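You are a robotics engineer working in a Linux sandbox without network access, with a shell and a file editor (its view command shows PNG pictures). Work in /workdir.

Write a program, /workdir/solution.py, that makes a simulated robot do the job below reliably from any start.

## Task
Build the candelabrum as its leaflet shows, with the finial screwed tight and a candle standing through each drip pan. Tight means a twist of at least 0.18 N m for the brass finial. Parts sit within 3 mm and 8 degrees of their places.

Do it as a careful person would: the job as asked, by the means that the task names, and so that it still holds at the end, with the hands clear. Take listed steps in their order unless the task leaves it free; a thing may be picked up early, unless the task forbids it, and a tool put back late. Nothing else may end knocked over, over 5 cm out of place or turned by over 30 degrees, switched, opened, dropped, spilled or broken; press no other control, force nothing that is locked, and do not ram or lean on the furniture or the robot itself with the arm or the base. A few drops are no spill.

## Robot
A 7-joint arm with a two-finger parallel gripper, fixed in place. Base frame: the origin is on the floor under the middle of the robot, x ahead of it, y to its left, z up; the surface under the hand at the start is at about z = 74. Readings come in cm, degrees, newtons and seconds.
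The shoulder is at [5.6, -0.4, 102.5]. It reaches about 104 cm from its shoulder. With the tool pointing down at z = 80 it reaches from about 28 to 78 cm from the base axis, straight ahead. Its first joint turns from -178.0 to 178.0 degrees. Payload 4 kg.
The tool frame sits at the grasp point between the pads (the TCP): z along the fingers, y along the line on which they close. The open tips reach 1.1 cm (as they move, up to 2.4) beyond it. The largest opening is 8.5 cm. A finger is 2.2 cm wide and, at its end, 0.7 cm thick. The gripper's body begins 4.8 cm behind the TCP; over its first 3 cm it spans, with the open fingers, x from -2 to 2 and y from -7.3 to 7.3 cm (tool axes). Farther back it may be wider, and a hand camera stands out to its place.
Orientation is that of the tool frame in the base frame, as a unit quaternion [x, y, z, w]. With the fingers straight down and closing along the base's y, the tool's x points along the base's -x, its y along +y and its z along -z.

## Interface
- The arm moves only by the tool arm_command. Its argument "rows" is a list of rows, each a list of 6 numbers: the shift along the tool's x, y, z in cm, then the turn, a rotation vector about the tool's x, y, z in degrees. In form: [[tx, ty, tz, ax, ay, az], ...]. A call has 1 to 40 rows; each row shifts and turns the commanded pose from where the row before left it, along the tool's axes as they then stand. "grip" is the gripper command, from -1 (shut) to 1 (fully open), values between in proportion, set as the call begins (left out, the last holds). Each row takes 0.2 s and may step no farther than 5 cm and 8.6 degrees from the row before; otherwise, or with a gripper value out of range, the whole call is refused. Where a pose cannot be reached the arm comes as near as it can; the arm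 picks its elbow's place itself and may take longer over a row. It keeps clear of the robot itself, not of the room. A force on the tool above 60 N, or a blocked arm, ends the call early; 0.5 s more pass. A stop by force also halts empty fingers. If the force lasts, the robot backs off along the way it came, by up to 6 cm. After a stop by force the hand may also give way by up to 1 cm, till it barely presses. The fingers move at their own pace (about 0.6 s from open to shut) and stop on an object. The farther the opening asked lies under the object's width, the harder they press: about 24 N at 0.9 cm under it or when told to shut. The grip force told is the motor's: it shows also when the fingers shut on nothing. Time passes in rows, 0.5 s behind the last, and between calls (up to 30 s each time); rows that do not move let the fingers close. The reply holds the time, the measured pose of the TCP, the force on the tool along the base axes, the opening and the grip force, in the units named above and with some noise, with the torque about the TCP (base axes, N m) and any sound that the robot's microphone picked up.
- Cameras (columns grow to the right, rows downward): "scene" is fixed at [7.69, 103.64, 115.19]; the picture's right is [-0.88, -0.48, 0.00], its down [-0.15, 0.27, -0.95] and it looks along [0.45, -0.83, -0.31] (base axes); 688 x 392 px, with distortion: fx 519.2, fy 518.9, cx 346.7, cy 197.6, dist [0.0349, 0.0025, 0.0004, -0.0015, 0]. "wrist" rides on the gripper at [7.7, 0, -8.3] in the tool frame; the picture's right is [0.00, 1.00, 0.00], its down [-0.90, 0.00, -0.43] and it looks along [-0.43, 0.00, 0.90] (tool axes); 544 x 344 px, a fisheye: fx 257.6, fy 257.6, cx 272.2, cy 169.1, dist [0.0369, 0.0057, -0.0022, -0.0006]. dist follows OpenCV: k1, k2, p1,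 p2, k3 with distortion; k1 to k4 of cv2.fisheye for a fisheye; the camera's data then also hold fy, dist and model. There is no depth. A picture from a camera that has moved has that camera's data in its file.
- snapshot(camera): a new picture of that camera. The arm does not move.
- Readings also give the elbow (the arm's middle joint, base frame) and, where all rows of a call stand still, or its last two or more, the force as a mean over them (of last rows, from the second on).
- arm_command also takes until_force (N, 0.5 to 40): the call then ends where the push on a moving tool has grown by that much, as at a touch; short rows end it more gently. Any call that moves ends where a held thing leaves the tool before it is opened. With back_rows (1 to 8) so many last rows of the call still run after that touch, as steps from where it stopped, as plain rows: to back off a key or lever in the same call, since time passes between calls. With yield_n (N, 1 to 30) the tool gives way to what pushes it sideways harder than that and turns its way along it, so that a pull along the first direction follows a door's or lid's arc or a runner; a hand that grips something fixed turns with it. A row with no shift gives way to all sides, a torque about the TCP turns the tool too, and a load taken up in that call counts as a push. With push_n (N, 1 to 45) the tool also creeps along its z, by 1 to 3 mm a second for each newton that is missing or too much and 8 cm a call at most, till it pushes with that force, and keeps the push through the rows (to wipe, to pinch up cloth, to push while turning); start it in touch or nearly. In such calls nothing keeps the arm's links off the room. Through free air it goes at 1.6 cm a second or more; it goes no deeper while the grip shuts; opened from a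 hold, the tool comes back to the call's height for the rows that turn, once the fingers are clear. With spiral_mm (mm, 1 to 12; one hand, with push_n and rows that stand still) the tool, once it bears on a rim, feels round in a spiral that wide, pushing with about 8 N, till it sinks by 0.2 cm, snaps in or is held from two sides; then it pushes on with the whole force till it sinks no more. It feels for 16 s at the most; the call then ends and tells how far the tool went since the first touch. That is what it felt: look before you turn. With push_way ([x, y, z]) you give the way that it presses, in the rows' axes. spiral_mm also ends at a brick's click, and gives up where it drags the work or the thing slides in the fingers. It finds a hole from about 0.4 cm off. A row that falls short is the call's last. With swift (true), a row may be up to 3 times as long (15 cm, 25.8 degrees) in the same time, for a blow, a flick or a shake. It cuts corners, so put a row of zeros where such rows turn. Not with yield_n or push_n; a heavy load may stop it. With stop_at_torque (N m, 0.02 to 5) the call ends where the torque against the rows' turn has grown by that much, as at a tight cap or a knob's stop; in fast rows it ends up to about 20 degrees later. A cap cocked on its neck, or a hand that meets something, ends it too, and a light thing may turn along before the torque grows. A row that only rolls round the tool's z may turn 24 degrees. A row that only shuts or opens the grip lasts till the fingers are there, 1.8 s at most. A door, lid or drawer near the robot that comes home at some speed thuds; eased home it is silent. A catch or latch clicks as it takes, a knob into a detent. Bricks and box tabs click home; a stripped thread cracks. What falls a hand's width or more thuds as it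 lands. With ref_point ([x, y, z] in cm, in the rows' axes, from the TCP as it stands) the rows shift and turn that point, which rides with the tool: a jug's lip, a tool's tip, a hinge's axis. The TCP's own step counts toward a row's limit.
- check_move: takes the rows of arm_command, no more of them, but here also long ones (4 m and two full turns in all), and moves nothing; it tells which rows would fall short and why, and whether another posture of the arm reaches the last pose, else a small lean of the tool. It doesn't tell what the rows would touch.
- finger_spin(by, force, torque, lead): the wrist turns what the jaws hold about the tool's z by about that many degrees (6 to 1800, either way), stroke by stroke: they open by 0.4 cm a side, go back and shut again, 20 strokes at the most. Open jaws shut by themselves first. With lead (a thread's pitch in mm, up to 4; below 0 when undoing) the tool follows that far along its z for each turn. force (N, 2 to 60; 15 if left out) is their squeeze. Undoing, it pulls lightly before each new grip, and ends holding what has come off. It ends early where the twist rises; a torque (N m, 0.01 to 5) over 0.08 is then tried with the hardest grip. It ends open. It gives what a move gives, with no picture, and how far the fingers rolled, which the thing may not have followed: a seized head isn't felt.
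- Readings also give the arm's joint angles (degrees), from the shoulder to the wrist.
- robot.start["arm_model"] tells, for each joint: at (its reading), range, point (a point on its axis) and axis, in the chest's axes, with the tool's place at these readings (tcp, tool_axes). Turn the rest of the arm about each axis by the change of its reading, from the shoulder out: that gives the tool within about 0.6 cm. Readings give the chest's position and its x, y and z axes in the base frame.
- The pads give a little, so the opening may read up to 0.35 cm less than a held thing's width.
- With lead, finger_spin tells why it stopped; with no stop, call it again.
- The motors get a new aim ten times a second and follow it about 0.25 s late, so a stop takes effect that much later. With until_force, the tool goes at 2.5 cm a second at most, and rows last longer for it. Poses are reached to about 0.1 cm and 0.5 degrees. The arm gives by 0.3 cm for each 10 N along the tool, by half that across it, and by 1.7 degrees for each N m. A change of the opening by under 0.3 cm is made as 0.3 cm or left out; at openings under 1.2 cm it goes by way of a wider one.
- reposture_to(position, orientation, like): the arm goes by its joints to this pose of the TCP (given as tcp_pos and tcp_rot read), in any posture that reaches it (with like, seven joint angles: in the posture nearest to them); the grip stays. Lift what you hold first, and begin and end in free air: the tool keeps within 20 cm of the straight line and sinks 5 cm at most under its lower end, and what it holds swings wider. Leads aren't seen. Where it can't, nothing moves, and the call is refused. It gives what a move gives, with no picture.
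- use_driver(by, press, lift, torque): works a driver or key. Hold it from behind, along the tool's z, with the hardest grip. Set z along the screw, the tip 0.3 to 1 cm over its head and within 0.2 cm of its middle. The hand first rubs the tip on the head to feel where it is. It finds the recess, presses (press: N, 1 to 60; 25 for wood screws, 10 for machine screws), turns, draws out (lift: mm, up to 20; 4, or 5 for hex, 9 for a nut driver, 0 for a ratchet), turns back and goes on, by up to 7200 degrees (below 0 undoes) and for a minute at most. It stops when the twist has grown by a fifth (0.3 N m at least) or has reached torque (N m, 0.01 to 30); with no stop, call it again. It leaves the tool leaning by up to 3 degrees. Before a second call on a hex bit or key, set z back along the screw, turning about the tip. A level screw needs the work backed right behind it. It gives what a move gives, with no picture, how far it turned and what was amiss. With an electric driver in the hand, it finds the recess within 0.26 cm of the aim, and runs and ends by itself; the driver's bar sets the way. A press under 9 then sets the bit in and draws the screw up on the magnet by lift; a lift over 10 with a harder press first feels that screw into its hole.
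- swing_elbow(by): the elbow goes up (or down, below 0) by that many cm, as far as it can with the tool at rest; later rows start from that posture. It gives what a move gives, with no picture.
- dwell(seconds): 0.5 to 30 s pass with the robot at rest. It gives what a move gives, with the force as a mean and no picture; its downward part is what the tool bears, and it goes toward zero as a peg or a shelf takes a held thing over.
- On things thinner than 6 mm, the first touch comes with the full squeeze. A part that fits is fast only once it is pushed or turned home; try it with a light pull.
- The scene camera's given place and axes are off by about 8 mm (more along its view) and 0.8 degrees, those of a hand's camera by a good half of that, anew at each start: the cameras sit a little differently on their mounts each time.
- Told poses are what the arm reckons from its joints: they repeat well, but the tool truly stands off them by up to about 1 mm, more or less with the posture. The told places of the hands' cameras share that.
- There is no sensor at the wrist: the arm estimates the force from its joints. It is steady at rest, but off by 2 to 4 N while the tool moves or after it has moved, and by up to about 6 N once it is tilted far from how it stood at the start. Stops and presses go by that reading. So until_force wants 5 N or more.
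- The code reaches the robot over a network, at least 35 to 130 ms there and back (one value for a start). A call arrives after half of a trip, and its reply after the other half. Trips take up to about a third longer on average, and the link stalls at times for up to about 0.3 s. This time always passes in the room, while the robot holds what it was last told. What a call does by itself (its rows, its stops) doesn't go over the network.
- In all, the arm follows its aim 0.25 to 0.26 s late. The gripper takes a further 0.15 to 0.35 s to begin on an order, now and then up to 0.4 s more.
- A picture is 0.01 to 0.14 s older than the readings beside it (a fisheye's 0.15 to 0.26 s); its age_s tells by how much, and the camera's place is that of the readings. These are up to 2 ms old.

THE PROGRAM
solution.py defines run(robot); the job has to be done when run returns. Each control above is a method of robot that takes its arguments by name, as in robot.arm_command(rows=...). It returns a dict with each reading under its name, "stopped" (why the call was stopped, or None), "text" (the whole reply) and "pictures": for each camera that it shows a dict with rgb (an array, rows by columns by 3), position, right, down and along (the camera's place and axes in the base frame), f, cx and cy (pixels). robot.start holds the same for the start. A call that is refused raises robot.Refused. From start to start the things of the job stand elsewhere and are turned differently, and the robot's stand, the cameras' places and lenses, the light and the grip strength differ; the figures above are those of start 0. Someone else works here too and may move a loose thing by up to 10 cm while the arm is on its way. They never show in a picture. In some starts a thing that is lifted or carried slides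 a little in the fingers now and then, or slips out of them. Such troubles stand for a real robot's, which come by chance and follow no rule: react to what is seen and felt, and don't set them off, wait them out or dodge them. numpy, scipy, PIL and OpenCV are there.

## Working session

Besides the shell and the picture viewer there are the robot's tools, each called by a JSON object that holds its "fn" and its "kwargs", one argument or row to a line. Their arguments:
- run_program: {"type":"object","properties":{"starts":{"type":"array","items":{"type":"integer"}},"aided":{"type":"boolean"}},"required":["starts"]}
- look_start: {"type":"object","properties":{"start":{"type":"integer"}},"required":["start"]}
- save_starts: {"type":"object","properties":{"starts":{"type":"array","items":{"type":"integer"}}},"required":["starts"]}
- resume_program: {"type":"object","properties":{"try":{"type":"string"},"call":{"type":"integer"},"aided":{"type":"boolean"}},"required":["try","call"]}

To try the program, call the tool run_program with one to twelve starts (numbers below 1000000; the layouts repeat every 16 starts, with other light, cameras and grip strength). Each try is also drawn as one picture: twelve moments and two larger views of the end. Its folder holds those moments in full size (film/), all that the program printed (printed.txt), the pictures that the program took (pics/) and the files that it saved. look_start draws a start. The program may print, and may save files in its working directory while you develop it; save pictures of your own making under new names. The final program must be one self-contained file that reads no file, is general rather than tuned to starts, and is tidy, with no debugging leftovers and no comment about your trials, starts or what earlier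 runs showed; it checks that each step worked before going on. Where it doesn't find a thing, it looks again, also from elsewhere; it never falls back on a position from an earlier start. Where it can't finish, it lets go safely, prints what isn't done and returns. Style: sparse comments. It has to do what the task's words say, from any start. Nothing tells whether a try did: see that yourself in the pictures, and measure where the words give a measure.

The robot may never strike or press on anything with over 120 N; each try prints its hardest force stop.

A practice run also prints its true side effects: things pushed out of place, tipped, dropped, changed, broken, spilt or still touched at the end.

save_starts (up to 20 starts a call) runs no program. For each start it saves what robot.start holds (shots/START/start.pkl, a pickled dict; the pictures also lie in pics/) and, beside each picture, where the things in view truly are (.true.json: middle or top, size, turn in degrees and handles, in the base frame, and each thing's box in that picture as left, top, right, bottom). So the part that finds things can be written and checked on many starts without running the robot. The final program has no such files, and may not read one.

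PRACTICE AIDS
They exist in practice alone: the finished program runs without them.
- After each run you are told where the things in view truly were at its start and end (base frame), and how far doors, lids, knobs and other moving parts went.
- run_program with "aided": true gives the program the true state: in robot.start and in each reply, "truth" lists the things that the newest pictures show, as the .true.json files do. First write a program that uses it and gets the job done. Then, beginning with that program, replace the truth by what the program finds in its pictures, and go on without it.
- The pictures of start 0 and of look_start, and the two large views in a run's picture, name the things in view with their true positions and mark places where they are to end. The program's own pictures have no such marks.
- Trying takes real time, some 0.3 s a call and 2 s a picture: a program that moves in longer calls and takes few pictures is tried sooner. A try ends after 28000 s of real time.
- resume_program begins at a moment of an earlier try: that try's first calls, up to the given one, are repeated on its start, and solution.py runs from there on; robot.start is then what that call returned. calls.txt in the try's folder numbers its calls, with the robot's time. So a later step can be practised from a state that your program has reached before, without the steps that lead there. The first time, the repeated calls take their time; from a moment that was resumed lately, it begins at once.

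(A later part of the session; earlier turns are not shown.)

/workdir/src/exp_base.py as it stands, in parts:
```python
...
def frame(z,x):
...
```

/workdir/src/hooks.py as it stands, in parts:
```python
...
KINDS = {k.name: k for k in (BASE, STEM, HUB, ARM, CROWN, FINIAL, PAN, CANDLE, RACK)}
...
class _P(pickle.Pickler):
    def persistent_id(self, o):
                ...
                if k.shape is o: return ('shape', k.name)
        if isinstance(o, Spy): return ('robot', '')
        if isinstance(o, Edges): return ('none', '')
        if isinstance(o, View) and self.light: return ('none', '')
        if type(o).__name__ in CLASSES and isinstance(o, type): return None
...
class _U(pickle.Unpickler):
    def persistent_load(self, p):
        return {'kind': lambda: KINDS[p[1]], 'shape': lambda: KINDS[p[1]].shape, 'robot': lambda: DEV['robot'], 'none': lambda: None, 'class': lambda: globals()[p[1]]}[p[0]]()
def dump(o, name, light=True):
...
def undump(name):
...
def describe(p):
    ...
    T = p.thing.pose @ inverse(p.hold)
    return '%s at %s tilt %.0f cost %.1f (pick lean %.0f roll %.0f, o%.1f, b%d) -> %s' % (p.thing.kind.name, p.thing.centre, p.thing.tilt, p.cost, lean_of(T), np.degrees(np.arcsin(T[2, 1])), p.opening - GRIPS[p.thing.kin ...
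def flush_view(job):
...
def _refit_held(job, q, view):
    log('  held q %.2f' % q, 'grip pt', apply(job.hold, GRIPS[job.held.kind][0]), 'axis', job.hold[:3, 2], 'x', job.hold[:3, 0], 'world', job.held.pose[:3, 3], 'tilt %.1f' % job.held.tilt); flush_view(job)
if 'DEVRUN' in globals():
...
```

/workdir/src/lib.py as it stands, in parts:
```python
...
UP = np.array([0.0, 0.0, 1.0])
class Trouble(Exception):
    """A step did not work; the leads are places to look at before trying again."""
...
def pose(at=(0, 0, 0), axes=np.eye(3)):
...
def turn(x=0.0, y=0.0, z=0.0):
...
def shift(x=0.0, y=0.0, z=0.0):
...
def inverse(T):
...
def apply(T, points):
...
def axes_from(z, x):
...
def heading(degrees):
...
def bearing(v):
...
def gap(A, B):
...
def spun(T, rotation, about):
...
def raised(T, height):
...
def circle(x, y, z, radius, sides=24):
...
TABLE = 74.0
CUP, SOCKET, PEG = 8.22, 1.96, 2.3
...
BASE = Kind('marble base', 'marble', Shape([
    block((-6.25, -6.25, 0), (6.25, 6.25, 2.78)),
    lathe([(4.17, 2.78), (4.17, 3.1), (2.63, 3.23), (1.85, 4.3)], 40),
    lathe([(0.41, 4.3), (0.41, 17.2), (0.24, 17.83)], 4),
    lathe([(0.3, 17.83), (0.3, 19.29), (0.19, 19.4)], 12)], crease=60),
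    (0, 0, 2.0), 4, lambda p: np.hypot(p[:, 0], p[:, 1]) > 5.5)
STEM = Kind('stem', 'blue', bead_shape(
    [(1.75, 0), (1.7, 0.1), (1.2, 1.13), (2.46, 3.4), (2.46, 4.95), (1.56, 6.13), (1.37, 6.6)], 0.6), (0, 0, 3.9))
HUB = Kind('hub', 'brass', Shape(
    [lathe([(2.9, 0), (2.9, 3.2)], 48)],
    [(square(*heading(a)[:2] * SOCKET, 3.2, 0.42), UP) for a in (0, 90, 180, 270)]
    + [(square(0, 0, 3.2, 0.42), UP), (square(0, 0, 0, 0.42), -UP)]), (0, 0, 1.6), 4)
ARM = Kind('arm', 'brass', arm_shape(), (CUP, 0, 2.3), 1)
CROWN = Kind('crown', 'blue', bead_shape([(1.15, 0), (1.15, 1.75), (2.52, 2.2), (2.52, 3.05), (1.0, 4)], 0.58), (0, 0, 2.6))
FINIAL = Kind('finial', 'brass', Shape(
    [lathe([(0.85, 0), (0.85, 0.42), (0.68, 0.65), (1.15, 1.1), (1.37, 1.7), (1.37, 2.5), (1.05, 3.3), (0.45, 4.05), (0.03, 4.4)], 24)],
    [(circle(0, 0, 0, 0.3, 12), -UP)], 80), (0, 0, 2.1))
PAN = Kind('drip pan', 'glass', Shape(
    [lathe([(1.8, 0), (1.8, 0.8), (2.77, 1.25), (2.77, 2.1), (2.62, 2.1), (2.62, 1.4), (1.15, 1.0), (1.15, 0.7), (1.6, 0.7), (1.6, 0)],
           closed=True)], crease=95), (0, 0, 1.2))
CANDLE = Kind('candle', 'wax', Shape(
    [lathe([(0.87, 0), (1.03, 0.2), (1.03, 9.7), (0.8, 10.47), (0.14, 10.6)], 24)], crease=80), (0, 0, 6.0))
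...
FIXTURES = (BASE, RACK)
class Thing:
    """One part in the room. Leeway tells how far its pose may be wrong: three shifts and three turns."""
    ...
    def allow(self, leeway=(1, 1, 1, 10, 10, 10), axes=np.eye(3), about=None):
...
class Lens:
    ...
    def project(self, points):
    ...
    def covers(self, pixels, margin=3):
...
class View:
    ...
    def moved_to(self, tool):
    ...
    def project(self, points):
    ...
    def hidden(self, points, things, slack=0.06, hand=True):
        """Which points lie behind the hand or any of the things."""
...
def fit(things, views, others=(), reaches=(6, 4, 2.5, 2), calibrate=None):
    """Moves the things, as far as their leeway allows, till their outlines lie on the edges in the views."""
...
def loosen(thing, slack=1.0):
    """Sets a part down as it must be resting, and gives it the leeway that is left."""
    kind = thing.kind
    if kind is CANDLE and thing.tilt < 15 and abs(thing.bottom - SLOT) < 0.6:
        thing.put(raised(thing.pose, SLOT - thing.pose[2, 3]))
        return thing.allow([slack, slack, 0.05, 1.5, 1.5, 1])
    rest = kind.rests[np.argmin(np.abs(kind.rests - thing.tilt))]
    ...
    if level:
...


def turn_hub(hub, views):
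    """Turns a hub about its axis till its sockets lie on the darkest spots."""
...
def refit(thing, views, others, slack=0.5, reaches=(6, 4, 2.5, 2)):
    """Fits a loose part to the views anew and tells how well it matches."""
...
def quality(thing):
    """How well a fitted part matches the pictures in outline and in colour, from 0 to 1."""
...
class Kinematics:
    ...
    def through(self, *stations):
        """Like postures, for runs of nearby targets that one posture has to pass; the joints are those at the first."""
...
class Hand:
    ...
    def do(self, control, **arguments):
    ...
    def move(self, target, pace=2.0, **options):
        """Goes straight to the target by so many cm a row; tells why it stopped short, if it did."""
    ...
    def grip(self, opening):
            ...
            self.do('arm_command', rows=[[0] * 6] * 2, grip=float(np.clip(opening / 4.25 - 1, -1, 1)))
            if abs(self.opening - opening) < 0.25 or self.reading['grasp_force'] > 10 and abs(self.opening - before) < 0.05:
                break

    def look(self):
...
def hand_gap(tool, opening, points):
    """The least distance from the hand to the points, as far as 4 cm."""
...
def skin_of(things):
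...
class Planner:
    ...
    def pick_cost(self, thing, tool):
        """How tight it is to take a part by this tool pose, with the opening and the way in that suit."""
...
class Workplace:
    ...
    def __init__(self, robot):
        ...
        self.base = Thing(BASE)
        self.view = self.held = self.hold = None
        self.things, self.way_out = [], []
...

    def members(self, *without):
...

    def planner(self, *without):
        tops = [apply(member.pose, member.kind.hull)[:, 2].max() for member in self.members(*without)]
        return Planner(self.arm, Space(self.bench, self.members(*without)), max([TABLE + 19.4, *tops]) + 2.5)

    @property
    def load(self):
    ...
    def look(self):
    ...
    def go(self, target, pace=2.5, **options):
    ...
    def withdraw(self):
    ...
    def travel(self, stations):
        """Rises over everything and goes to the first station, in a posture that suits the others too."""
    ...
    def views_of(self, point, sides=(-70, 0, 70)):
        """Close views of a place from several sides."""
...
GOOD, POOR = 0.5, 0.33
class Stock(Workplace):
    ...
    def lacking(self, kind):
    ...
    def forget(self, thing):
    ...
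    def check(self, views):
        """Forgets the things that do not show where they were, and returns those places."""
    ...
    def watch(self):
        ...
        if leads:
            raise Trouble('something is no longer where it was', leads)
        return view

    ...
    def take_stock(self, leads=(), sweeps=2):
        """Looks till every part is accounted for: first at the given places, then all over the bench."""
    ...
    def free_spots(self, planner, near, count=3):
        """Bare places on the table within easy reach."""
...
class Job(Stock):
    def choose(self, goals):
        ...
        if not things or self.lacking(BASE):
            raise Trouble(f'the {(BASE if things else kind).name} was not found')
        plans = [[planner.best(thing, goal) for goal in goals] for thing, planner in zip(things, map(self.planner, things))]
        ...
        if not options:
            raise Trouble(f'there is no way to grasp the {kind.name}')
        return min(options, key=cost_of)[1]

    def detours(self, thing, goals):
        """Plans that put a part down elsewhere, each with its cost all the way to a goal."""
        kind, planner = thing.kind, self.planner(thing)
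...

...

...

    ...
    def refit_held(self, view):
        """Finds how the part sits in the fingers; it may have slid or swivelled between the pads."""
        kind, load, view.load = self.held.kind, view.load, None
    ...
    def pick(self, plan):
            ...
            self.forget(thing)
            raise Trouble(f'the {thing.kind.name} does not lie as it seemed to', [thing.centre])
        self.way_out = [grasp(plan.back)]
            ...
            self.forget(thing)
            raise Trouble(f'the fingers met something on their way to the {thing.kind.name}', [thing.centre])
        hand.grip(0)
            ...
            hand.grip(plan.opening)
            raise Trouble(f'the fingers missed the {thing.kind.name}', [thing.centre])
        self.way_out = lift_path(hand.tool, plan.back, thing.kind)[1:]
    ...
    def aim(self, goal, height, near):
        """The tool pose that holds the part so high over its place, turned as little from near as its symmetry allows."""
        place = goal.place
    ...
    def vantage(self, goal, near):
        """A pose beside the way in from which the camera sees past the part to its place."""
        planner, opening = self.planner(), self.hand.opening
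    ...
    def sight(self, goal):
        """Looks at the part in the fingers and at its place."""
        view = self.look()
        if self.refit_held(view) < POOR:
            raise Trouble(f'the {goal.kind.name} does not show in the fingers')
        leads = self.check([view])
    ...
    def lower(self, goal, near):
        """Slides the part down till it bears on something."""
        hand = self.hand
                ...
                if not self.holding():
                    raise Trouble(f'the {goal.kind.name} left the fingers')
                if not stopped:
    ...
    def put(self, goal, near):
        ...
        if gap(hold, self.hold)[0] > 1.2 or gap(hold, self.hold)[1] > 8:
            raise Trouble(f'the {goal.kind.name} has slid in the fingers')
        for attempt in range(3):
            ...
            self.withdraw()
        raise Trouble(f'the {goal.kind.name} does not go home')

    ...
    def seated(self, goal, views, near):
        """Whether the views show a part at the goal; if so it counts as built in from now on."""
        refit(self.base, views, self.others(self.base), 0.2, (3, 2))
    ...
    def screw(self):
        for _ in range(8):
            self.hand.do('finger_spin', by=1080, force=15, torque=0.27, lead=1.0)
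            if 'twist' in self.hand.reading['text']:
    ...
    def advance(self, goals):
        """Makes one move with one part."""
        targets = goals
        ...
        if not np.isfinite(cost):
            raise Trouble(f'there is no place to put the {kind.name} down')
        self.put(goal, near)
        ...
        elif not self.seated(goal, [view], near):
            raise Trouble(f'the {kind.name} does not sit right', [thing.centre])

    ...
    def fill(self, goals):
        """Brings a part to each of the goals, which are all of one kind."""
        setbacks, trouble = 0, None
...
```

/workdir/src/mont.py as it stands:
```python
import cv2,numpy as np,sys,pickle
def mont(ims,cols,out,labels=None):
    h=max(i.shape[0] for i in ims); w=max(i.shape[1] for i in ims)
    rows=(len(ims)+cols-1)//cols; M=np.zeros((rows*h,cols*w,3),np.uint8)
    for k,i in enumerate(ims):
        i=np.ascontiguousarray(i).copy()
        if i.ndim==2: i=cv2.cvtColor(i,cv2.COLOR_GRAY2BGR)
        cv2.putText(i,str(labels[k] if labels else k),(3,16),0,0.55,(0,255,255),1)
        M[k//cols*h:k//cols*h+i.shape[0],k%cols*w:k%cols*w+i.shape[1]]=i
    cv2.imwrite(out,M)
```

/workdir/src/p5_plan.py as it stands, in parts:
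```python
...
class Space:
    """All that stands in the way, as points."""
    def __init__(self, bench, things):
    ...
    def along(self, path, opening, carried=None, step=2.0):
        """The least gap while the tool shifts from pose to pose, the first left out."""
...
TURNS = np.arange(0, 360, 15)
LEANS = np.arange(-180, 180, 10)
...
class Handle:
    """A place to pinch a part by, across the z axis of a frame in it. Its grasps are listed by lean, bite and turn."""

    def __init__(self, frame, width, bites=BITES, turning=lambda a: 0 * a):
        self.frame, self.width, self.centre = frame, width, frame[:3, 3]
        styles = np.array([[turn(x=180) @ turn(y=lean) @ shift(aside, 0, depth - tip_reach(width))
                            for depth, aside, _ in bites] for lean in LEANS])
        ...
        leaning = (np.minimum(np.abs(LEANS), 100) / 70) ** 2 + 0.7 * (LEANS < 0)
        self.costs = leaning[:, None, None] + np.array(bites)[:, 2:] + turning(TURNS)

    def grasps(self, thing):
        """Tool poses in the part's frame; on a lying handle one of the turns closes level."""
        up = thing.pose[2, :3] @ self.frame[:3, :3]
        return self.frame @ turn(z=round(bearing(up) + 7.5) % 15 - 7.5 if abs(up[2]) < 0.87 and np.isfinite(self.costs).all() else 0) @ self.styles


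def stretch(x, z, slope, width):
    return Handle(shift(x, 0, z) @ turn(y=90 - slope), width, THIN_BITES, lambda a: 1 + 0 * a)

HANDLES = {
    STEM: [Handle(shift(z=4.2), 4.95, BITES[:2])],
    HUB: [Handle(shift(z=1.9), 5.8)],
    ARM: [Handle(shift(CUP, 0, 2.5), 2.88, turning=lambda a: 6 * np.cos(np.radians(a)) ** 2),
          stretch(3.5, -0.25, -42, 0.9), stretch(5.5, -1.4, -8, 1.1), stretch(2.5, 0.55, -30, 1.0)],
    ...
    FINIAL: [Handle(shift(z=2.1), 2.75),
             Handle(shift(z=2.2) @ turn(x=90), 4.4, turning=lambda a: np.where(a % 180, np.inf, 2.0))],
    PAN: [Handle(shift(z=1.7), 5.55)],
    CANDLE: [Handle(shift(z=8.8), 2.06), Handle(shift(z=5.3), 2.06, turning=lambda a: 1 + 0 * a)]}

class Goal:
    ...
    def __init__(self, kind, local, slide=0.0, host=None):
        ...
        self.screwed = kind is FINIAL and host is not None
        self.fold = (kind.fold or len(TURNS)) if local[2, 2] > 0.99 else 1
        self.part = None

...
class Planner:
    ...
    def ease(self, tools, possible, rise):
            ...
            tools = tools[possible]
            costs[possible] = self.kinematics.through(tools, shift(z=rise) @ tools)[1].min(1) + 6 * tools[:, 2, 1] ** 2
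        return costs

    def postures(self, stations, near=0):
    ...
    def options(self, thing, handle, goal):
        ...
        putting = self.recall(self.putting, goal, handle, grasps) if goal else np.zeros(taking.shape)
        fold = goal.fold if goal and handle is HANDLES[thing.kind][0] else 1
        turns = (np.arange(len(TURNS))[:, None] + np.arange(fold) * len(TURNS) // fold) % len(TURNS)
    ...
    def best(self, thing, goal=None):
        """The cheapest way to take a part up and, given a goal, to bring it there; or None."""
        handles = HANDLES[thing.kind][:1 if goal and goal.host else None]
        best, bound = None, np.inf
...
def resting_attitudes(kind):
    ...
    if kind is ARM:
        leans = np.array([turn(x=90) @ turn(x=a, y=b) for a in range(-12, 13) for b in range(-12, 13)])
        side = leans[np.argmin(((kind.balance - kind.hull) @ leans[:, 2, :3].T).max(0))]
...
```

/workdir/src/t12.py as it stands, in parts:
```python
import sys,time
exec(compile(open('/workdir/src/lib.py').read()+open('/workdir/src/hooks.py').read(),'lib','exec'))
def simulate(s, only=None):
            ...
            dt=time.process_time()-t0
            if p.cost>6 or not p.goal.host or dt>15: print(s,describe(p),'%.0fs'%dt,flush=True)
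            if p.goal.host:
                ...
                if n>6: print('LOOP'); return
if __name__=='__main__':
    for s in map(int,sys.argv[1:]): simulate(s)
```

```bash
cd /workdir/src; python - <<'E'
s=open('p5_plan.py').read()
s=s.replace("turn(x=a, y=b) for a in","turn(x=a, z=b) for a in")
s=s.replace("        self.fold = (kind.fold or len(TURNS)) if local[2, 2] > 0.99 else 1\n","        self.fold = kind.fold or len(TURNS)\n")
s=s.replace('''    def __init__(self, frame, width, bites=BITES, turning=lambda a: 0 * a):
        self.frame, self.width, self.centre = frame, width, frame[:3, 3]
''','''    def __init__(self, frame, width, bites=BITES, turning=0.0, spare=False):
        self.frame, self.width, self.centre, self.spare = frame, width, frame[:3, 3], spare
''')
s=s.replace('''        self.costs = leaning[:, None, None] + np.array(bites)[:, 2:] + turning(TURNS)
''','''        self.costs = (np.ones(len(LEANS)) if spare else leaning)[:, None, None] + np.array(bites)[:, 2:] + turning + 0 * TURNS
''')
s=s.replace('''        return self.frame @ turn(z=round(bearing(up) + 7.5) % 15 - 7.5 if abs(up[2]) < 0.87 and np.isfinite(self.costs).all() else 0) @ self.styles
''','''        lying = abs(up[2]) < 0.87 and np.isfinite(self.costs).all()
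        return self.frame @ turn(z=lying * ((round(bearing(up)) + 7) % 15 - 7)) @ self.styles
''')
s=s.replace("width, THIN_BITES, lambda a: 1 + 0 * a)","width, THIN_BITES, spare=True)")
s=s.replace("turning=lambda a: 6 * np.cos(np.radians(a)) ** 2)","turning=6 * np.cos(np.radians(TURNS)) ** 2)")
s=s.replace("turning=lambda a: np.where(a % 180, np.inf, 2.0))]","turning=np.where(TURNS % 180, np.inf, 3.0), spare=True)]")
s=s.replace("turning=lambda a: 1 + 0 * a)]}","spare=True)]}")
s=s.replace('''"""A place to pinch a part by, across the z axis of a frame in it. Its grasps are listed by lean, bite and turn."""''','''"""A place to pinch a part by, across a frame's z axis. A spare one only serves to move the part about the table."""''')
s=s.replace('''"""Tool poses in the part's frame; on a lying handle one of the turns closes level."""''','''"""Tool poses in the part's frame by lean, bite and turn; on a lying handle one of the turns closes level."""''')
s=s.replace("self.kinematics.through(tools, shift(z=rise) @ tools)[1].min(1) + 6 * tools[:, 2, 1] ** 2\n","self.kinematics.through(tools, shift(z=rise) @ tools)[1].min(1)\n            costs[possible] += 6 * tools[:, 2, 1] ** 2 + 0.5 * (1 + tools[:, 2, 2])\n")
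s=s.replace("fold = goal.fold if goal and handle is HANDLES[thing.kind][0] else 1","fold = goal.fold if goal and not handle.spare else 1")
s=s.replace("handles = HANDLES[thing.kind][:1 if goal and goal.host else None]","handles = [handle for handle in HANDLES[thing.kind] if not (handle.spare and goal and goal.host)]")
open('p5_plan.py','w').write(s)

s=open('p35_find.py').read()
s=s.replace('''    kind = thing.kind
    if kind is CANDLE and thing.tilt < 15''','''    kind = thing.kind
    if not kind.fold and 20 < thing.tilt < 160:
        thing.pose = pose(thing.pose[:3, 3], axes_from(thing.pose[:3, 2], -UP))
    if kind is CANDLE and thing.tilt < 15''')
open('p35_find.py','w').write(s)

s=open('p6_room.py').read()
s=s.replace('''    def planner(self, *without):
        tops = [apply(member.pose, member.kind.hull)[:, 2].max() for member in self.members(*without)]
        return Planner(self.arm, Space(self.bench, self.members(*without)), max([TABLE + 19.4, *tops]) + 2.5)
''','''    def planner(self, without=None, besides=(), notes=None):
        things = [*self.members(without), *besides]
        tops = [apply(thing.pose, thing.kind.hull)[:, 2].max() for thing in things]
        return Planner(self.arm, Space(self.bench, things), max([TABLE + 19.4, *tops]) + 2.5, {} if notes is None else notes)
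''').replace("self.view = self.held = self.hold = None","self.view = self.held = self.hold = self.handle = None")
open('p6_room.py','w').write(s)
E
cat > p8_job.py <<'E'


# ---------------------------------------------------------------- deciding what to move

REGRASP = 11.0


def parking(kind, attitude, spot, yaw):
    place = turn(z=yaw) @ attitude
    place = pose((spot - apply(place, kind.shape.middle)) * [1, 1, 0]) @ place
    return Goal(kind, raised(place, TABLE - apply(place, kind.hull)[:, 2].min()))


class Foresight(Stock):
    def from_base(self, thing):
        return np.linalg.norm((thing.centre - self.base.centre)[:2])

    def choose(self, goals):
        """The next move towards filling the goals, which are all of one kind."""
        kind = goals[0].kind
        things = [thing for thing in self.things if thing.kind is kind]
        if not things or self.lacking(BASE):
            raise Trouble(f'the {(BASE if things else kind).name} was not found')
        urgent = self.threatened(goals) if kind is ARM else []
        plans = (self.cheapest([thing], goals if thing.kind is kind else []) for thing in urgent)
        plan = next(filter(None, plans), None) or self.cheapest(things, goals)
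        if not plan:
            raise Trouble(f'there is no way to grasp the {kind.name}')
        return plan

    def threatened(self, goals):
        """The loose parts that could hardly be taken up once the goals are filled."""
        later = [Thing(goal.kind, goal.place) for goal in goals]
        near = [thing for thing in self.things if thing.kind not in (*FIXTURES, CANDLE) and self.from_base(thing) < 25]
        plans = [self.planner(thing, later).best(thing) for thing in near]
        return [thing for thing, plan in zip(near, plans) if not plan or plan.cost > 6]

    def cheapest(self, things, goals):
        """A plan that brings one of the things straight to a goal, or else to where a better grasp can be had."""
        notes = {}
        planners = [self.planner(thing, notes=notes) for thing in things]
        plans = [[planner.best(thing, goal) for goal in goals] for thing, planner in zip(things, planners)]
        costs = np.array([[min(plan.cost, REGRASP) if plan else REGRASP + 1 for plan in row] for row in plans])
        direct = [plans[i][j] for i, j in zip(*linear_sum_assignment(costs)) if costs[i, j] < REGRASP]
        if direct:
            return min(direct, key=lambda plan: plan.cost + min(self.from_base(plan.thing), 30) / 4)
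        options = [(plan.cost, plan) for row in plans for plan in row if plan]
        options += [option for thing, planner in zip(things, planners) for option in self.detours(planner, thing, goals)]
        return min(options, key=cost_of, default=(0, None))[1]

    def detours(self, planner, thing, goals):
        """Plans that put a part down elsewhere, each with its cost all the way to a goal."""
        kind = thing.kind
        upright, lying = resting_attitudes(kind)

        def onward(parked, targets):
            later = Thing(kind, parked.place if kind is not PAN else pose(parked.place[:3, 3] * [1, 1, 0] + TABLE * UP))
            return min([plan.cost for plan in (planner.best(later, goal) for goal in targets or [None]) if plan], default=np.inf)

        for spot in self.free_spots(planner, thing.centre):
            standing = [goal for goal in (parking(kind, attitude, spot, 0) for attitude in upright) if onward(goal, goals) < np.inf]
            laid = [parking(kind, attitude, spot, yaw) for attitude in lying for yaw in range(0, 360, 30)]
            for parkings, targets in [(standing, goals), (laid, goals)] + [(laid, standing)] * bool(standing):
                plans = filter(None, (planner.best(thing, goal) for goal in parkings))
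                options = [(plan.cost + onward(plan.goal, targets) + 2, plan) for plan in plans]
                options = [option for option in options if np.isfinite(option[0])]
                if options:
                    return options
        return []


# ---------------------------------------------------------------- handling parts

class Job(Foresight):
    def holding(self):
        return abs(self.hand.opening - self.handle.width) < 0.6 and self.hand.reading['grasp_force'] > 8

    def refit_held(self, view):
        """Finds how the part sits in the fingers; it may have slid or swivelled between the pads."""
        kind, load, view.load = self.held.kind, view.load, None
        centre = apply(self.hold, self.handle.centre)
        slips = [(0, 0, 0)] + list(itertools.product((0, -0.6, 0.6), (0, 0.6, 1.2), (0, -12, 12, -25, 25, -40, 40)))
        best = None
        for k, (x, z, swivel) in enumerate(slips):
            twin = Thing(kind, view.tool @ shift(x, 0, z) @ spun(self.hold, (0, swivel, 0), centre))
            twin.allow([0.3, 0.1, 0.3, 1.5, 6, 2], view.tool[:3, :3], apply(twin.pose, self.handle.centre))
            fit([twin], [view], self.things, (9, 6, 4, 2.5, 2))
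            if kind is HUB:
                turn_hub(twin, [view])
                fit([twin], [view], self.things, (4, 2.5, 2))
            twin.quality = quality(twin)
            best = twin if best is None or twin.quality > best.quality else best
            if best.quality > (0.55 if k == 0 else 0.72):
                break
        view.load = load
        if best.quality > POOR:
            self.hold = inverse(view.tool) @ best.pose
            self.held.pose = load.pose = best.pose
        return best.quality

    def pick(self, plan):
        hand, thing = self.hand, plan.thing
        planned, others = thing.pose, self.others(thing)

        def grasp(back=0.0):
            return thing.pose @ inverse(plan.hold) @ shift(z=-back)

        self.travel([self.planner().above(grasp(plan.back), plan.opening), grasp(plan.back), grasp()])
        hand.grip(plan.opening)
        high = self.watch()
        refit(thing, [high], others, 0.2, (3, 2))
        self.go(grasp(plan.back))
        self.way_out = [grasp(plan.back)]
        self.go(grasp(5.0), 1.5)
        if refit(thing, [high, self.watch()], others, 0.3, (5, 3, 2)) < POOR or gap(planned, thing.pose)[0] > 1.5:
            self.forget(thing)
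            raise Trouble(f'the {thing.kind.name} does not lie as it seemed to', [thing.centre])
        self.go(grasp(3.5), 1.0)
        if hand.move(grasp(), 0.4, until_force=9) and gap(hand.tool, grasp())[0] > 0.35:
            self.forget(thing)
            raise Trouble(f'the fingers met something on their way to the {thing.kind.name}', [thing.centre])
        hand.grip(0)
        self.things, self.held, self.handle, self.hold = others, thing, plan.handle, inverse(hand.tool) @ thing.pose
        self.hold[1, 3] -= apply(self.hold, plan.handle.centre)[1]
        if not self.holding():
            self.held = None
            hand.grip(plan.opening)
            raise Trouble(f'the fingers missed the {thing.kind.name}', [thing.centre])
        self.way_out = lift_path(hand.tool, plan.back, thing.kind)[1:]
        self.withdraw()

    def aim(self, goal, height, near):
        """The tool pose that holds the part so high over its place, turned as little from near as its symmetry allows."""
        place = goal.place
        spin = bearing((inverse(place) @ near)[:3, 0])
        if goal.kind.fold:
            spin = round(spin * goal.kind.fold / 360) * 360 / goal.kind.fold
        return raised(place @ turn(z=spin), height) @ inverse(self.hold)

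    def height_over(self, goal):
        return (self.hand.tool @ self.hold)[2, 3] - goal.place[2, 3]

    def vantage(self, goal, near):
        """A pose beside the way in from which the camera sees past the part to its place."""
        if not goal.host:
            return self.aim(goal, 3, near)
        planner, opening = self.planner(), self.hand.opening
        entry = self.aim(goal, goal.slide + 1.8, near)
        mouth = goal.place[:3, 3] + UP * goal.slide * (goal.kind is not ARM)
        rim = np.vstack([circle(*mouth, 2.0, 8), circle(*mouth - 2 * UP, 2.0, 8)])
        options = [(9.0, entry)]
        for way in [0 * UP] + [out * heading(a) for out in (3, 5.5, 8) for a in range(0, 360, 30)]:
            tool = pose(way) @ entry
            view = self.view.moved_to(tool)
            unseen = ~view.lens.covers(view.project(rim), 25) | view.hidden(rim, [Thing(goal.kind, tool @ self.hold)])
            options.append((6 * unseen.mean() + np.linalg.norm(way) / 8 + np.linalg.norm(view.eye - mouth) / 10, tool))
        for _, tool in sorted(options, key=cost_of):
            high = planner.above(tool, opening, self.load)
            if planner.space.along([high, tool, entry], opening, self.load[0]) > 0.8 and planner.reaches(high, tool, entry):
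                return tool
        return entry

    def sight(self, goal):
        """Looks at the part in the fingers and at its place."""
        view = self.look()
        if self.refit_held(view) < POOR:
            raise Trouble(f'the {goal.kind.name} does not show in the fingers')
        leads = self.check([view])
        if leads:
            raise Trouble('something is no longer where it was', leads)
        if goal.host:
            refit(self.base, [view], self.others(self.base), 0.2, (4, 2.5, 2))
            self.base.quality = max(self.base.quality, GOOD)
        if goal.host not in (None, self.base):
            fit([goal.host.allow([0.1, 0.1, 0.05, 0.5, 0.5, 1.5])], [view], self.things, (3, 2))

    def settle(self, target):
        for _ in range(3):
            self.go(target, 1.0)
            distance, angle = gap(self.hand.tool, target)
            if distance < 0.035 and angle < 0.2:
                break

    def lower(self, goal, near):
        """Slides the part down till it bears on something."""
        hand = self.hand
        for height, pace in ((goal.slide - 3, 0.1), (0.6, 0.4), (-0.3, 0.08)):
            for _ in range(2):
                if height > -0.3 and not 0.5 < height < self.height_over(goal):
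                    break
                before = self.height_over(goal)
                stopped = hand.move(self.aim(goal, height, near), pace, until_force=7 if pace < 0.2 else 9)
                if not self.holding():
                    raise Trouble(f'the {goal.kind.name} left the fingers')
                if not stopped:
                    break
                if pace < 0.2 or before - self.height_over(goal) < 0.3:
                    return
                pace = 0.15

    def put(self, goal, near):
        planner, hand, hold = self.planner(), self.hand, self.hold
        vantage = self.vantage(goal, near)
        high = planner.above(vantage, hand.opening, self.load)
        self.travel([high, vantage, self.aim(goal, goal.slide, near), self.aim(goal, 0, near)])
        self.sight(goal)
        if gap(hold, self.hold)[0] > 1.2 or gap(hold, self.hold)[1] > 8:
            raise Trouble(f'the {goal.kind.name} has slid in the fingers')
        for attempt in range(3):
            vantage = self.vantage(goal, near)
            if gap(hand.tool, vantage)[0] > 1.5:
                self.go(vantage, 1.5)
                self.sight(goal)
            self.go(self.aim(goal, goal.slide + 1.8, near), 1.0)
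            self.settle(self.aim(goal, goal.slide + 0.4, near))
            self.way_out = [self.aim(goal, goal.slide + 1.8, near)]
            self.lower(goal, near)
            self.refit_held(self.look())
            if self.height_over(goal) < (goal.slide - 0.2 if goal.screwed else 0.3):
                return
            self.withdraw()
        raise Trouble(f'the {goal.kind.name} does not go home')

    def let_go(self):
        thing, hand = self.held, self.hand
        thing.pose = hand.tool @ self.hold
        hand.grip(self.handle.width + 1.2)
        self.held = None
        self.way_out = [hand.tool @ shift(z=-5)]
        return thing

    def seated(self, goal, views):
        """Whether the views show a part at the goal; if so it counts as built in from now on."""
        refit(self.base, views, self.others(self.base), 0.2, (3, 2))
        self.base.quality = max(self.base.quality, GOOD)
        part = Thing(goal.kind, goal.place).allow([0.3, 0.3, 0.3, 3, 3, 3])
        fit([part], views, self.things, (4, 2.5, 2))
        part.quality = quality(part)
        self.last_seat = part
        off = np.linalg.norm(part.centre - apply(goal.place, goal.kind.anchor))
        if part.quality < 0.4 or off > (0.45 if goal.kind is ARM else 0.3) or part.tilt > 6:
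            return False
        goal.part = part if goal.kind is ARM else Thing(goal.kind, goal.place)
        self.base.riders.append(goal.part)
        return True

    def screw(self):
        for _ in range(8):
            self.hand.do('finger_spin', by=1080, force=15, torque=0.27, lead=1.0)
            if 'twist' in self.hand.reading['text']:
                return

    def advance(self, goals):
        """Makes one move with one part."""
        if self.held:
            targets = [goal for goal in goals if goal.kind is self.held.kind and not self.handle.spare]
        else:
            plan = self.choose(goals)
            self.pick(plan)
            targets = [plan.goal]
        planner, kind = self.planner(), self.held.kind
        options = [(*planner.placing(goal, self.handle.width, self.hold, self.hand.joints), goal) for goal in targets]
        if all(np.isinf(cost) for cost, _, _ in options):
            parkings = [parking(kind, attitude, spot, yaw) for spot in self.free_spots(planner, self.held.centre)
                        for attitude in sum(resting_attitudes(kind), []) for yaw in range(0, 360, 45)]
            options = [(*planner.placing(goal, self.handle.width, self.hold, self.hand.joints), goal) for goal in parkings]
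        cost, near, goal = min(options, key=cost_of, default=(np.inf, None, None))
        if not np.isfinite(cost):
            raise Trouble(f'there is no place to put the {kind.name} down')
        self.put(goal, near)
        if goal.screwed:
            self.screw()
        thing = self.let_go()
        self.withdraw()
        view = self.look()
        if not goal.host and refit(thing, [view], self.things, 0.4) > GOOD:
            self.things.append(thing)
        elif not goal.host:
            self.take_stock([thing.centre])
        elif not self.seated(goal, [view]):
            raise Trouble(f'the {kind.name} does not sit right', [thing.centre])

    def recover(self, trouble, goals):
        leads = trouble.leads
        if self.held and not self.holding():
            leads.insert(0, self.hand.tool[:3, 3] * [1, 1, 0] + (TABLE + 2) * UP)
            self.held = None
        self.withdraw()
        for goal in goals:
            if self.lacking(goal.kind) and not self.lacking(BASE) and any(np.linalg.norm((lead - goal.place[:3, 3])[:2]) < 10 for lead in leads):
                self.seated(goal, self.views_of(apply(goal.place, goal.kind.anchor)))
        self.take_stock(leads)

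    def fill(self, goals):
        """Brings a part to each of the goals, which are all of one kind."""
        setbacks, trouble = 0, None
        while trouble or not all(goal.part for goal in goals):
            try:
                if trouble:
                    self.recover(trouble, [goal for goal in goals if not goal.part])
                    trouble = None
                else:
                    self.advance([goal for goal in goals if not goal.part])
            except Trouble as setback:
                setbacks, trouble = setbacks + 1, setback
                if setbacks > 6 + len(goals):
                    raise
        return [goal.part for goal in goals]

    def steps(self):
        base = self.base
        yield [Goal(STEM, shift(z=4.3), 15.1, base)]
        yield [Goal(HUB, shift(z=10.9), 8.5, base)]
        hub = next(rider for rider in base.riders if rider.kind is HUB)
        yield [Goal(ARM, turn(z=a) @ shift(SOCKET, 0, 3.2), PEG, hub) for a in (0, 90, 180, 270)]
        yield [Goal(CROWN, shift(z=14.1), 5.3, base)]
        yield [Goal(FINIAL, shift(z=18.1), 1.3, base)]
        arms = [rider for rider in base.riders if rider.kind is ARM]
        yield [Goal(PAN, shift(CUP, 0, 3.1), 0.7, arm) for arm in arms]
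        yield [Goal(CANDLE, shift(CUP, 0, 1.4), 3.9, arm) for arm in arms]
E
sed -i 's/p.opening - GRIPS\[p.thing.kind\]\[1\], p.back/p.opening - p.handle.width, p.back/; s/apply(job.hold, GRIPS\[job.held.kind\]\[0\])/apply(job.hold, job.handle.centre)/' hooks.py
sed -i "s/return '%s at %s tilt %.0f cost/return ('SPARE ' if p.handle.spare else '') + '%s at %s tilt %.0f cost/" hooks.py
python - <<'E'
s=open('/workdir/src/hooks.py').read()
s=s.replace("        if isinstance(o, Spy): return ('robot', '')\n","        if isinstance(o, Spy): return ('robot', '')\n        if isinstance(o, Handle): return ('handle', next((k.name, h.index(o)) for k, h in HANDLES.items() if o in h))\n")
s=s.replace("'none': lambda: None,","'none': lambda: None, 'handle': lambda: HANDLES[KINDS[p[1][0]]][p[1][1]],")
open('/workdir/src/hooks.py','w').write(s)
s=open('/workdir/src/t12.py').read()
s=s.replace("out=[]","T0=time.process_time(); moves=0\n    for t in job.things: t.kind in FIXTURES or loosen(t)").replace("            dt=time","            moves+=1; dt=time").replace("or dt>15","or dt>6").replace("p.cost>6 or not p.goal.host","p.cost>6.5 or (not p.goal.host and (p.thing.kind is not FINIAL or p.handle.spare or p.goal.place[2,2]<.9))")
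s=s.replace("if __name__","    print(s,'moves',moves,'cpu %.0f'%(time.process_time()-T0),flush=True)\nif __name__")
open('/workdir/src/t12.py','w').write(s)
E
../build.sh lib.py; rm /tmp/stuck*; (timeout 570 python t12.py 0 1 2 3 4 5 6 7 > /tmp/o1.txt 2>&1 & timeout 570 python t12.py 8 9 10 11 12 13 14 15 > /tmp/o2.txt 2>&1; wait); cat /tmp/o1.txt /tmp/o2.txt | cut -c1-170 | head -70
```

```text
0 moves 17 cpu 12
1 TROUBLE [(array([84.79, 39.73, 75.5 ]), 86)] there is no way to grasp the arm 1s
1 moves 16 cpu 11
2 moves 17 cpu 10
3 TROUBLE [(array([78.37, 42.46, 75.48]), 86)] there is no way to grasp the arm 2s
3 finial at [64.33 -9.92 75.37] tilt 89 cost 3.3 (pick lean 1 roll 0, o1.6, b5) -> park [64.46 -5.14 75.36] tilt 90 1s
3 moves 17 cpu 17
4 TROUBLE [(array([62.02, 17.68, 75.36]), 85)] there is no way to grasp the arm 5s
4 finial at [53.95 11.49 75.36] tilt 90 cost 4.5 (pick lean -0 roll -0, o1.6, b5) -> park [ 64.85 -14.76  75.36] tilt 90 1s
4 moves 17 cpu 31
5 TROUBLE [(array([ 54.35, -11.13,  75.5 ]), 84)] there is no way to grasp the arm 5s
5 SPARE finial at [ 63.96 -72.23  75.37] tilt 90 cost 8.4 (pick lean 50 roll 0, o1.6, b5) -> park [ 40.88 -44.36  75.36] tilt 90 1s
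5 moves 17 cpu 23
6 finial at [ 11.08 -62.57  75.37] tilt 89 cost 3.4 (pick lean 1 roll 0, o1.6, b5) -> park [-36.16 -30.34  75.36] tilt 90 3s
6 moves 18 cpu 28
7 finial at [64.66 22.29 75.38] tilt 87 cost 3.3 (pick lean 3 roll 0, o1.6, b5) -> park [56.94 18.07 75.36] tilt 90 1s
7 TROUBLE [(array([57.73, 52.19, 75.2 ]), 0)] there is no way to grasp the drip pan 3s
7 moves 17 cpu 22
8 TROUBLE [] the arm was not found 0s
8 finial at [65.    0.78 75.37] tilt 90 cost 6.3 (pick lean -30 roll -0, o1.6, b5) -> park [ 45.97 -30.8   75.36] tilt 90 1s
8 moves 17 cpu 15
9 SPARE arm at [63.21 53.16 76.18] tilt 85 cost 7.0 (pick lean -10 roll -0, o0.9, b5) -> park [55.68  3.87 74.62] tilt 85 4s
9 TROUBLE [(array([65.03, 40.47, 75.42]), 85)] there is no way to grasp the arm 3s
9 finial at [61.77 -4.83 75.36] tilt 90 cost 3.3 (pick lean -0 roll -0, o1.6, b5) -> park [53.14 -1.6  75.36] tilt 90 1s
9 moves 18 cpu 20
10 finial at [ 71.23 -16.04  75.37] tilt 91 cost 4.5 (pick lean 11 roll -0, o1.6, b5) -> park [ 39.09 -33.45  75.36] tilt 90 1s
10 SPARE arm at [56.17 27.17 76.31] tilt 86 cost 4.8 (pick lean -2 roll -0, o0.9, b5) -> park [41.38 43.98 74.62] tilt 85 2s
10 moves 19 cpu 13
11 finial at [ 66.47 -33.01  75.37] tilt 88 cost 3.6 (pick lean 2 roll 0, o1.6, b5) -> park [ 38.86 -34.26  75.36] tilt 90 1s
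11 moves 18 cpu 12
12 TROUBLE [(array([74.26,  7.05, 75.38]), 85)] there is no way to grasp the arm 2s
12 finial at [ 65.42 -62.67  75.38] tilt 88 cost 5.5 (pick lean 32 roll 0, o1.6, b5) -> park [ 42.47 -40.97  75.36] tilt 90 1s
12 moves 17 cpu 12
13 SPARE arm at [59.25 45.54 76.2 ] tilt 81 cost 6.1 (pick lean -2 roll -0, o0.9, b5) -> park [41.11 48.84 74.62] tilt 85 7s
13 TROUBLE [(array([74.14, 41.69, 77.23]), 40)] there is no way to grasp the arm 5s
13 finial at [ 64.74 -12.58  75.46] tilt 102 cost 3.5 (pick lean -12 roll -0, o1.6, b5) -> park [ 70.21 -18.92  75.36] tilt 90 1s
13 moves 18 cpu 38
14 moves 17 cpu 16
15 moves 17 cpu 13
```

```bash
cd /workdir/src; cat > t15.py <<'E'
import sys,time,collections
exec(compile(open('/workdir/src/lib.py').read()+open('/workdir/src/hooks.py').read(),'lib','exec'))
for n in sys.argv[1:]:
    job,todo=undump(f'/tmp/stuck{n}.pkl')
    for t in job.things:
        if t.kind is not todo[0].kind: continue
        pl=job.planner(t); print(n,t.centre,'up',t.pose[2,:3],'bottom %.2f'%t.bottom, describe(pl.best(t)) if 0 else '')
        for h in HANDLES[t.kind]:
            g,tk=pl.taking(t,h); why=collections.Counter()
            for i in zip(*np.nonzero(np.isfinite(tk))):
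                tool=t.pose@g[i]; own=skin_of([t]); w=h.width
                if hand_gap(tool,w+.9,own,-np.outer((0,1.5,3),tool[:3,2]))<=.25: why['own']+=1
                elif hand_gap(tool,w+.9,pl.space.points)<=.3: why['room']+=1
                elif np.isinf(pl.pick_cost(t,w,tool)[0]): why['way']+=1
                else: why['ok']+=1
            print('   ',h.centre,'z %.2f'%apply(t.pose,h.centre)[2],dict(why))
        p=pl.best(t); print('   any',p and p.cost)
        for spot in job.free_spots(pl,t.centre)[:1]:
            for att in resting_attitudes(t.kind)[1]:
                gs=[parking(t.kind,att,spot,y) for y in range(0,360,30)]
                print('   ',spot,att[2,:3],np.array([getattr(pl.best(t,g),'cost',0) for g in gs]).round(0),np.array([min(getattr(pl.best(Thing(t.kind,g.place),G),'cost',99) for G in todo) for g in gs]).round(0))
E
python t15.py 1_arm 3_arm 4_arm 5_arm 9_arm 12_arm 13_arm 7_dri
```

```text
1_arm [84.79 39.73 75.5 ] up [ 0.09 -0.99  0.07] bottom 73.96 
    [8.22 0.   2.5 ] z 75.52 {}
    [ 3.5   0.   -0.25] z 74.87 {'own': 4}
    [ 5.5  0.  -1.4] z 74.97 {'own': 6}
    [2.5  0.   0.55] z 74.84 {'own': 2}
   any None
    [37.41 44.52 74.  ] [0.09 0.99 0.09] [0 0 0 0 0 0 0 0 0 0 0 0] [99 99 99 99 99 99 99 99 99 99 99 99]
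    [37.41 44.52 74.  ] [ 0.09 -0.99  0.09] [0 0 0 0 0 0 0 0 0 0 0 0] [4. 3. 3. 3. 3. 4. 4. 3. 3. 3. 4. 4.]
3_arm [78.37 42.46 75.48] up [ 0.1  -0.99  0.07] bottom 73.91 
    [8.22 0.   2.5 ] z 75.49 {}
    [ 3.5   0.   -0.25] z 74.83 {'own': 2}
    [ 5.5  0.  -1.4] z 74.94 {'own': 8}
    [2.5  0.   0.55] z 74.79 {}
   any None
    [35.56 26.76 74.  ] [0.09 0.99 0.09] [0 0 0 0 0 0 0 0 0 0 0 0] [99 99 99 99 99 99 99 99 99 99 99 99]
    [35.56 26.76 74.  ] [ 0.09 -0.99  0.09] [0 0 0 0 0 0 0 0 0 0 0 0] [4. 3. 3. 3. 3. 4. 3. 3. 3. 3. 3. 3.]
4_arm [62.02 17.68 75.36] up [0.09 0.99 0.09] bottom 73.75 
    [8.22 0.   2.5 ] z 75.38 {'room': 36, 'way': 38, 'own': 2}
    [ 3.5   0.   -0.25] z 74.68 {'way': 10}
    [ 5.5  0.  -1.4] z 74.76 {'own': 20}
    [2.5  0.   0.55] z 74.66 {'way': 4, 'own': 6}
   any None
    [ 64.85 -12.56  74.  ] [0.09 0.99 0.09] [0 0 0 0 0 0 0 0 0 0 0 0] [3. 3. 4. 4. 4. 3. 3. 3. 3. 2. 3. 3.]
    [ 64.85 -12.56  74.  ] [ 0.09 -0.99  0.09] [0 0 0 0 0 0 0 0 0 0 0 0] [3. 2. 3. 3. 3. 2. 2. 3. 3. 3. 3. 3.]
5_arm [ 54.35 -11.13  75.5 ] up [0.1  0.99 0.1 ] bottom 73.81 
    [8.22 0.   2.5 ] z 75.52 {'room': 76}
    [ 3.5   0.   -0.25] z 74.77 {'room': 17, 'ok': 1, 'way': 2}
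    [ 5.5  0.  -1.4] z 74.85 {'own': 32}
    [2.5  0.   0.55] z 74.76 {'room': 8, 'own': 12}
   any 4.970872829319879
    [ 41.98 -36.45  74.  ] [0.09 0.99 0.09] [6. 6. 6. 7. 6. 6. 6. 6. 6. 6. 6. 6.] [99 99 99 99 99 99 99 99 99 99 99 99]
    [ 41.98 -36.45  74.  ] [ 0.09 -0.99  0.09] [0 0 0 0 0 0 0 0 0 0 0 0] [99 99 99 99 99 99 99 99 99 99 99 99]
9_arm [65.03 40.47 75.42] up [ 0.09 -0.99  0.08] bottom 73.88 
    [8.22 0.   2.5 ] z 75.44 {'room': 40}
    [ 3.5   0.   -0.25] z 74.78 {}
    [ 5.5  0.  -1.4] z 74.87 {'own': 11}
    [2.5  0.   0.55] z 74.75 {}
   any None
    [51.14  4.6  74.  ] [0.09 0.99 0.09] [0 0 0 0 0 0 0 0 0 0 0 0] [99 99 99 99 99 99 99 99 99 99 99 99]
    [51.14  4.6  74.  ] [ 0.09 -0.99  0.09] [0 0 0 0 0 0 0 0 0 0 0 0] [3. 3. 3. 3. 3. 3. 3. 3. 2. 2. 3. 3.]
12_arm [74.26  7.05 75.38] up [ 0.09 -0.99  0.08] bottom 73.81 
    [8.22 0.   2.5 ] z 75.39 {'room': 46, 'own': 2}
    [ 3.5   0.   -0.25] z 74.72 {'ok': 6}
    [ 5.5  0.  -1.4] z 74.81 {'own': 16}
    [2.5  0.   0.55] z 74.70 {'own': 6}
   any 3.1080040802543314
    [ 39.37 -38.87  74.  ] [0.09 0.99 0.09] [0 0 0 0 0 0 0 0 0 0 0 0] [3. 3. 3. 3. 3. 2. 3. 3. 3. 3. 2. 3.]
    [ 39.37 -38.87  74.  ] [ 0.09 -0.99  0.09] [4. 4. 4. 4. 4. 4. 4. 4. 4. 4. 4. 4.] [99 99 99 99 99 99 99 99 99 99 99 99]
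13_arm [74.14 41.69 77.23] up [-0.06 -0.64  0.77] bottom 74.03 
    [8.22 0.   2.5 ] z 77.39 {'room': 915}
    [ 3.5   0.   -0.25] z 75.57 {'own': 16, 'room': 2}
    [ 5.5  0.  -1.4] z 74.56 {}
    [2.5  0.   0.55] z 76.25 {'ok': 9, 'room': 55, 'own': 72}
   any 5.714454169454729
    [64.21 23.28 74.  ] [0.09 0.99 0.09] [0 0 0 0 0 0 0 0 0 0 0 0] [ 3. 99. 99. 99. 99. 99. 99. 99.  3. 99. 99. 99.]
    [64.21 23.28 74.  ] [ 0.09 -0.99  0.09] [0 0 0 0 0 0 0 0 0 0 0 0] [99. 99.  4.  3. 99. 99. 99. 99. 99. 99. 99. 99.]
7_dri [57.73 52.19 75.2 ] up [0. 0. 1.] bottom 74.00 
    [0.  0.  1.7] z 75.70 {'room': 489, 'way': 4}
   any None
    [58.04 16.17 74.  ] [-0.95  0.    0.31] [0 0 0 0 0 0 0 0 0 0 0 0] [2. 2. 1. 2. 1. 1. 1. 2. 1. 1. 1. 1.]
```

```bash
cd /workdir/src; python - <<'E'
exec(open('t14.py').read().split("if __name__")[0])
job,todo=undump('/tmp/stuck7_dri.pkl'); t=[t for t in job.things if t.kind is PAN][0]
a=topview(job,t.centre,20,500)
im=cv2.imread('/workdir/start0/pics/000_wrist.png')[200:344,130:410]; im=cv2.resize(im,None,fx=3.47,fy=3.47,interpolation=cv2.INTER_CUBIC)
im=np.uint8(255*(im/255.)**.6)
cv2.imwrite('/workdir/v/a.png',np.hstack([a,cv2.resize(im,(im.shape[1],500))])); print('ok')
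E
```

```text
ok
```

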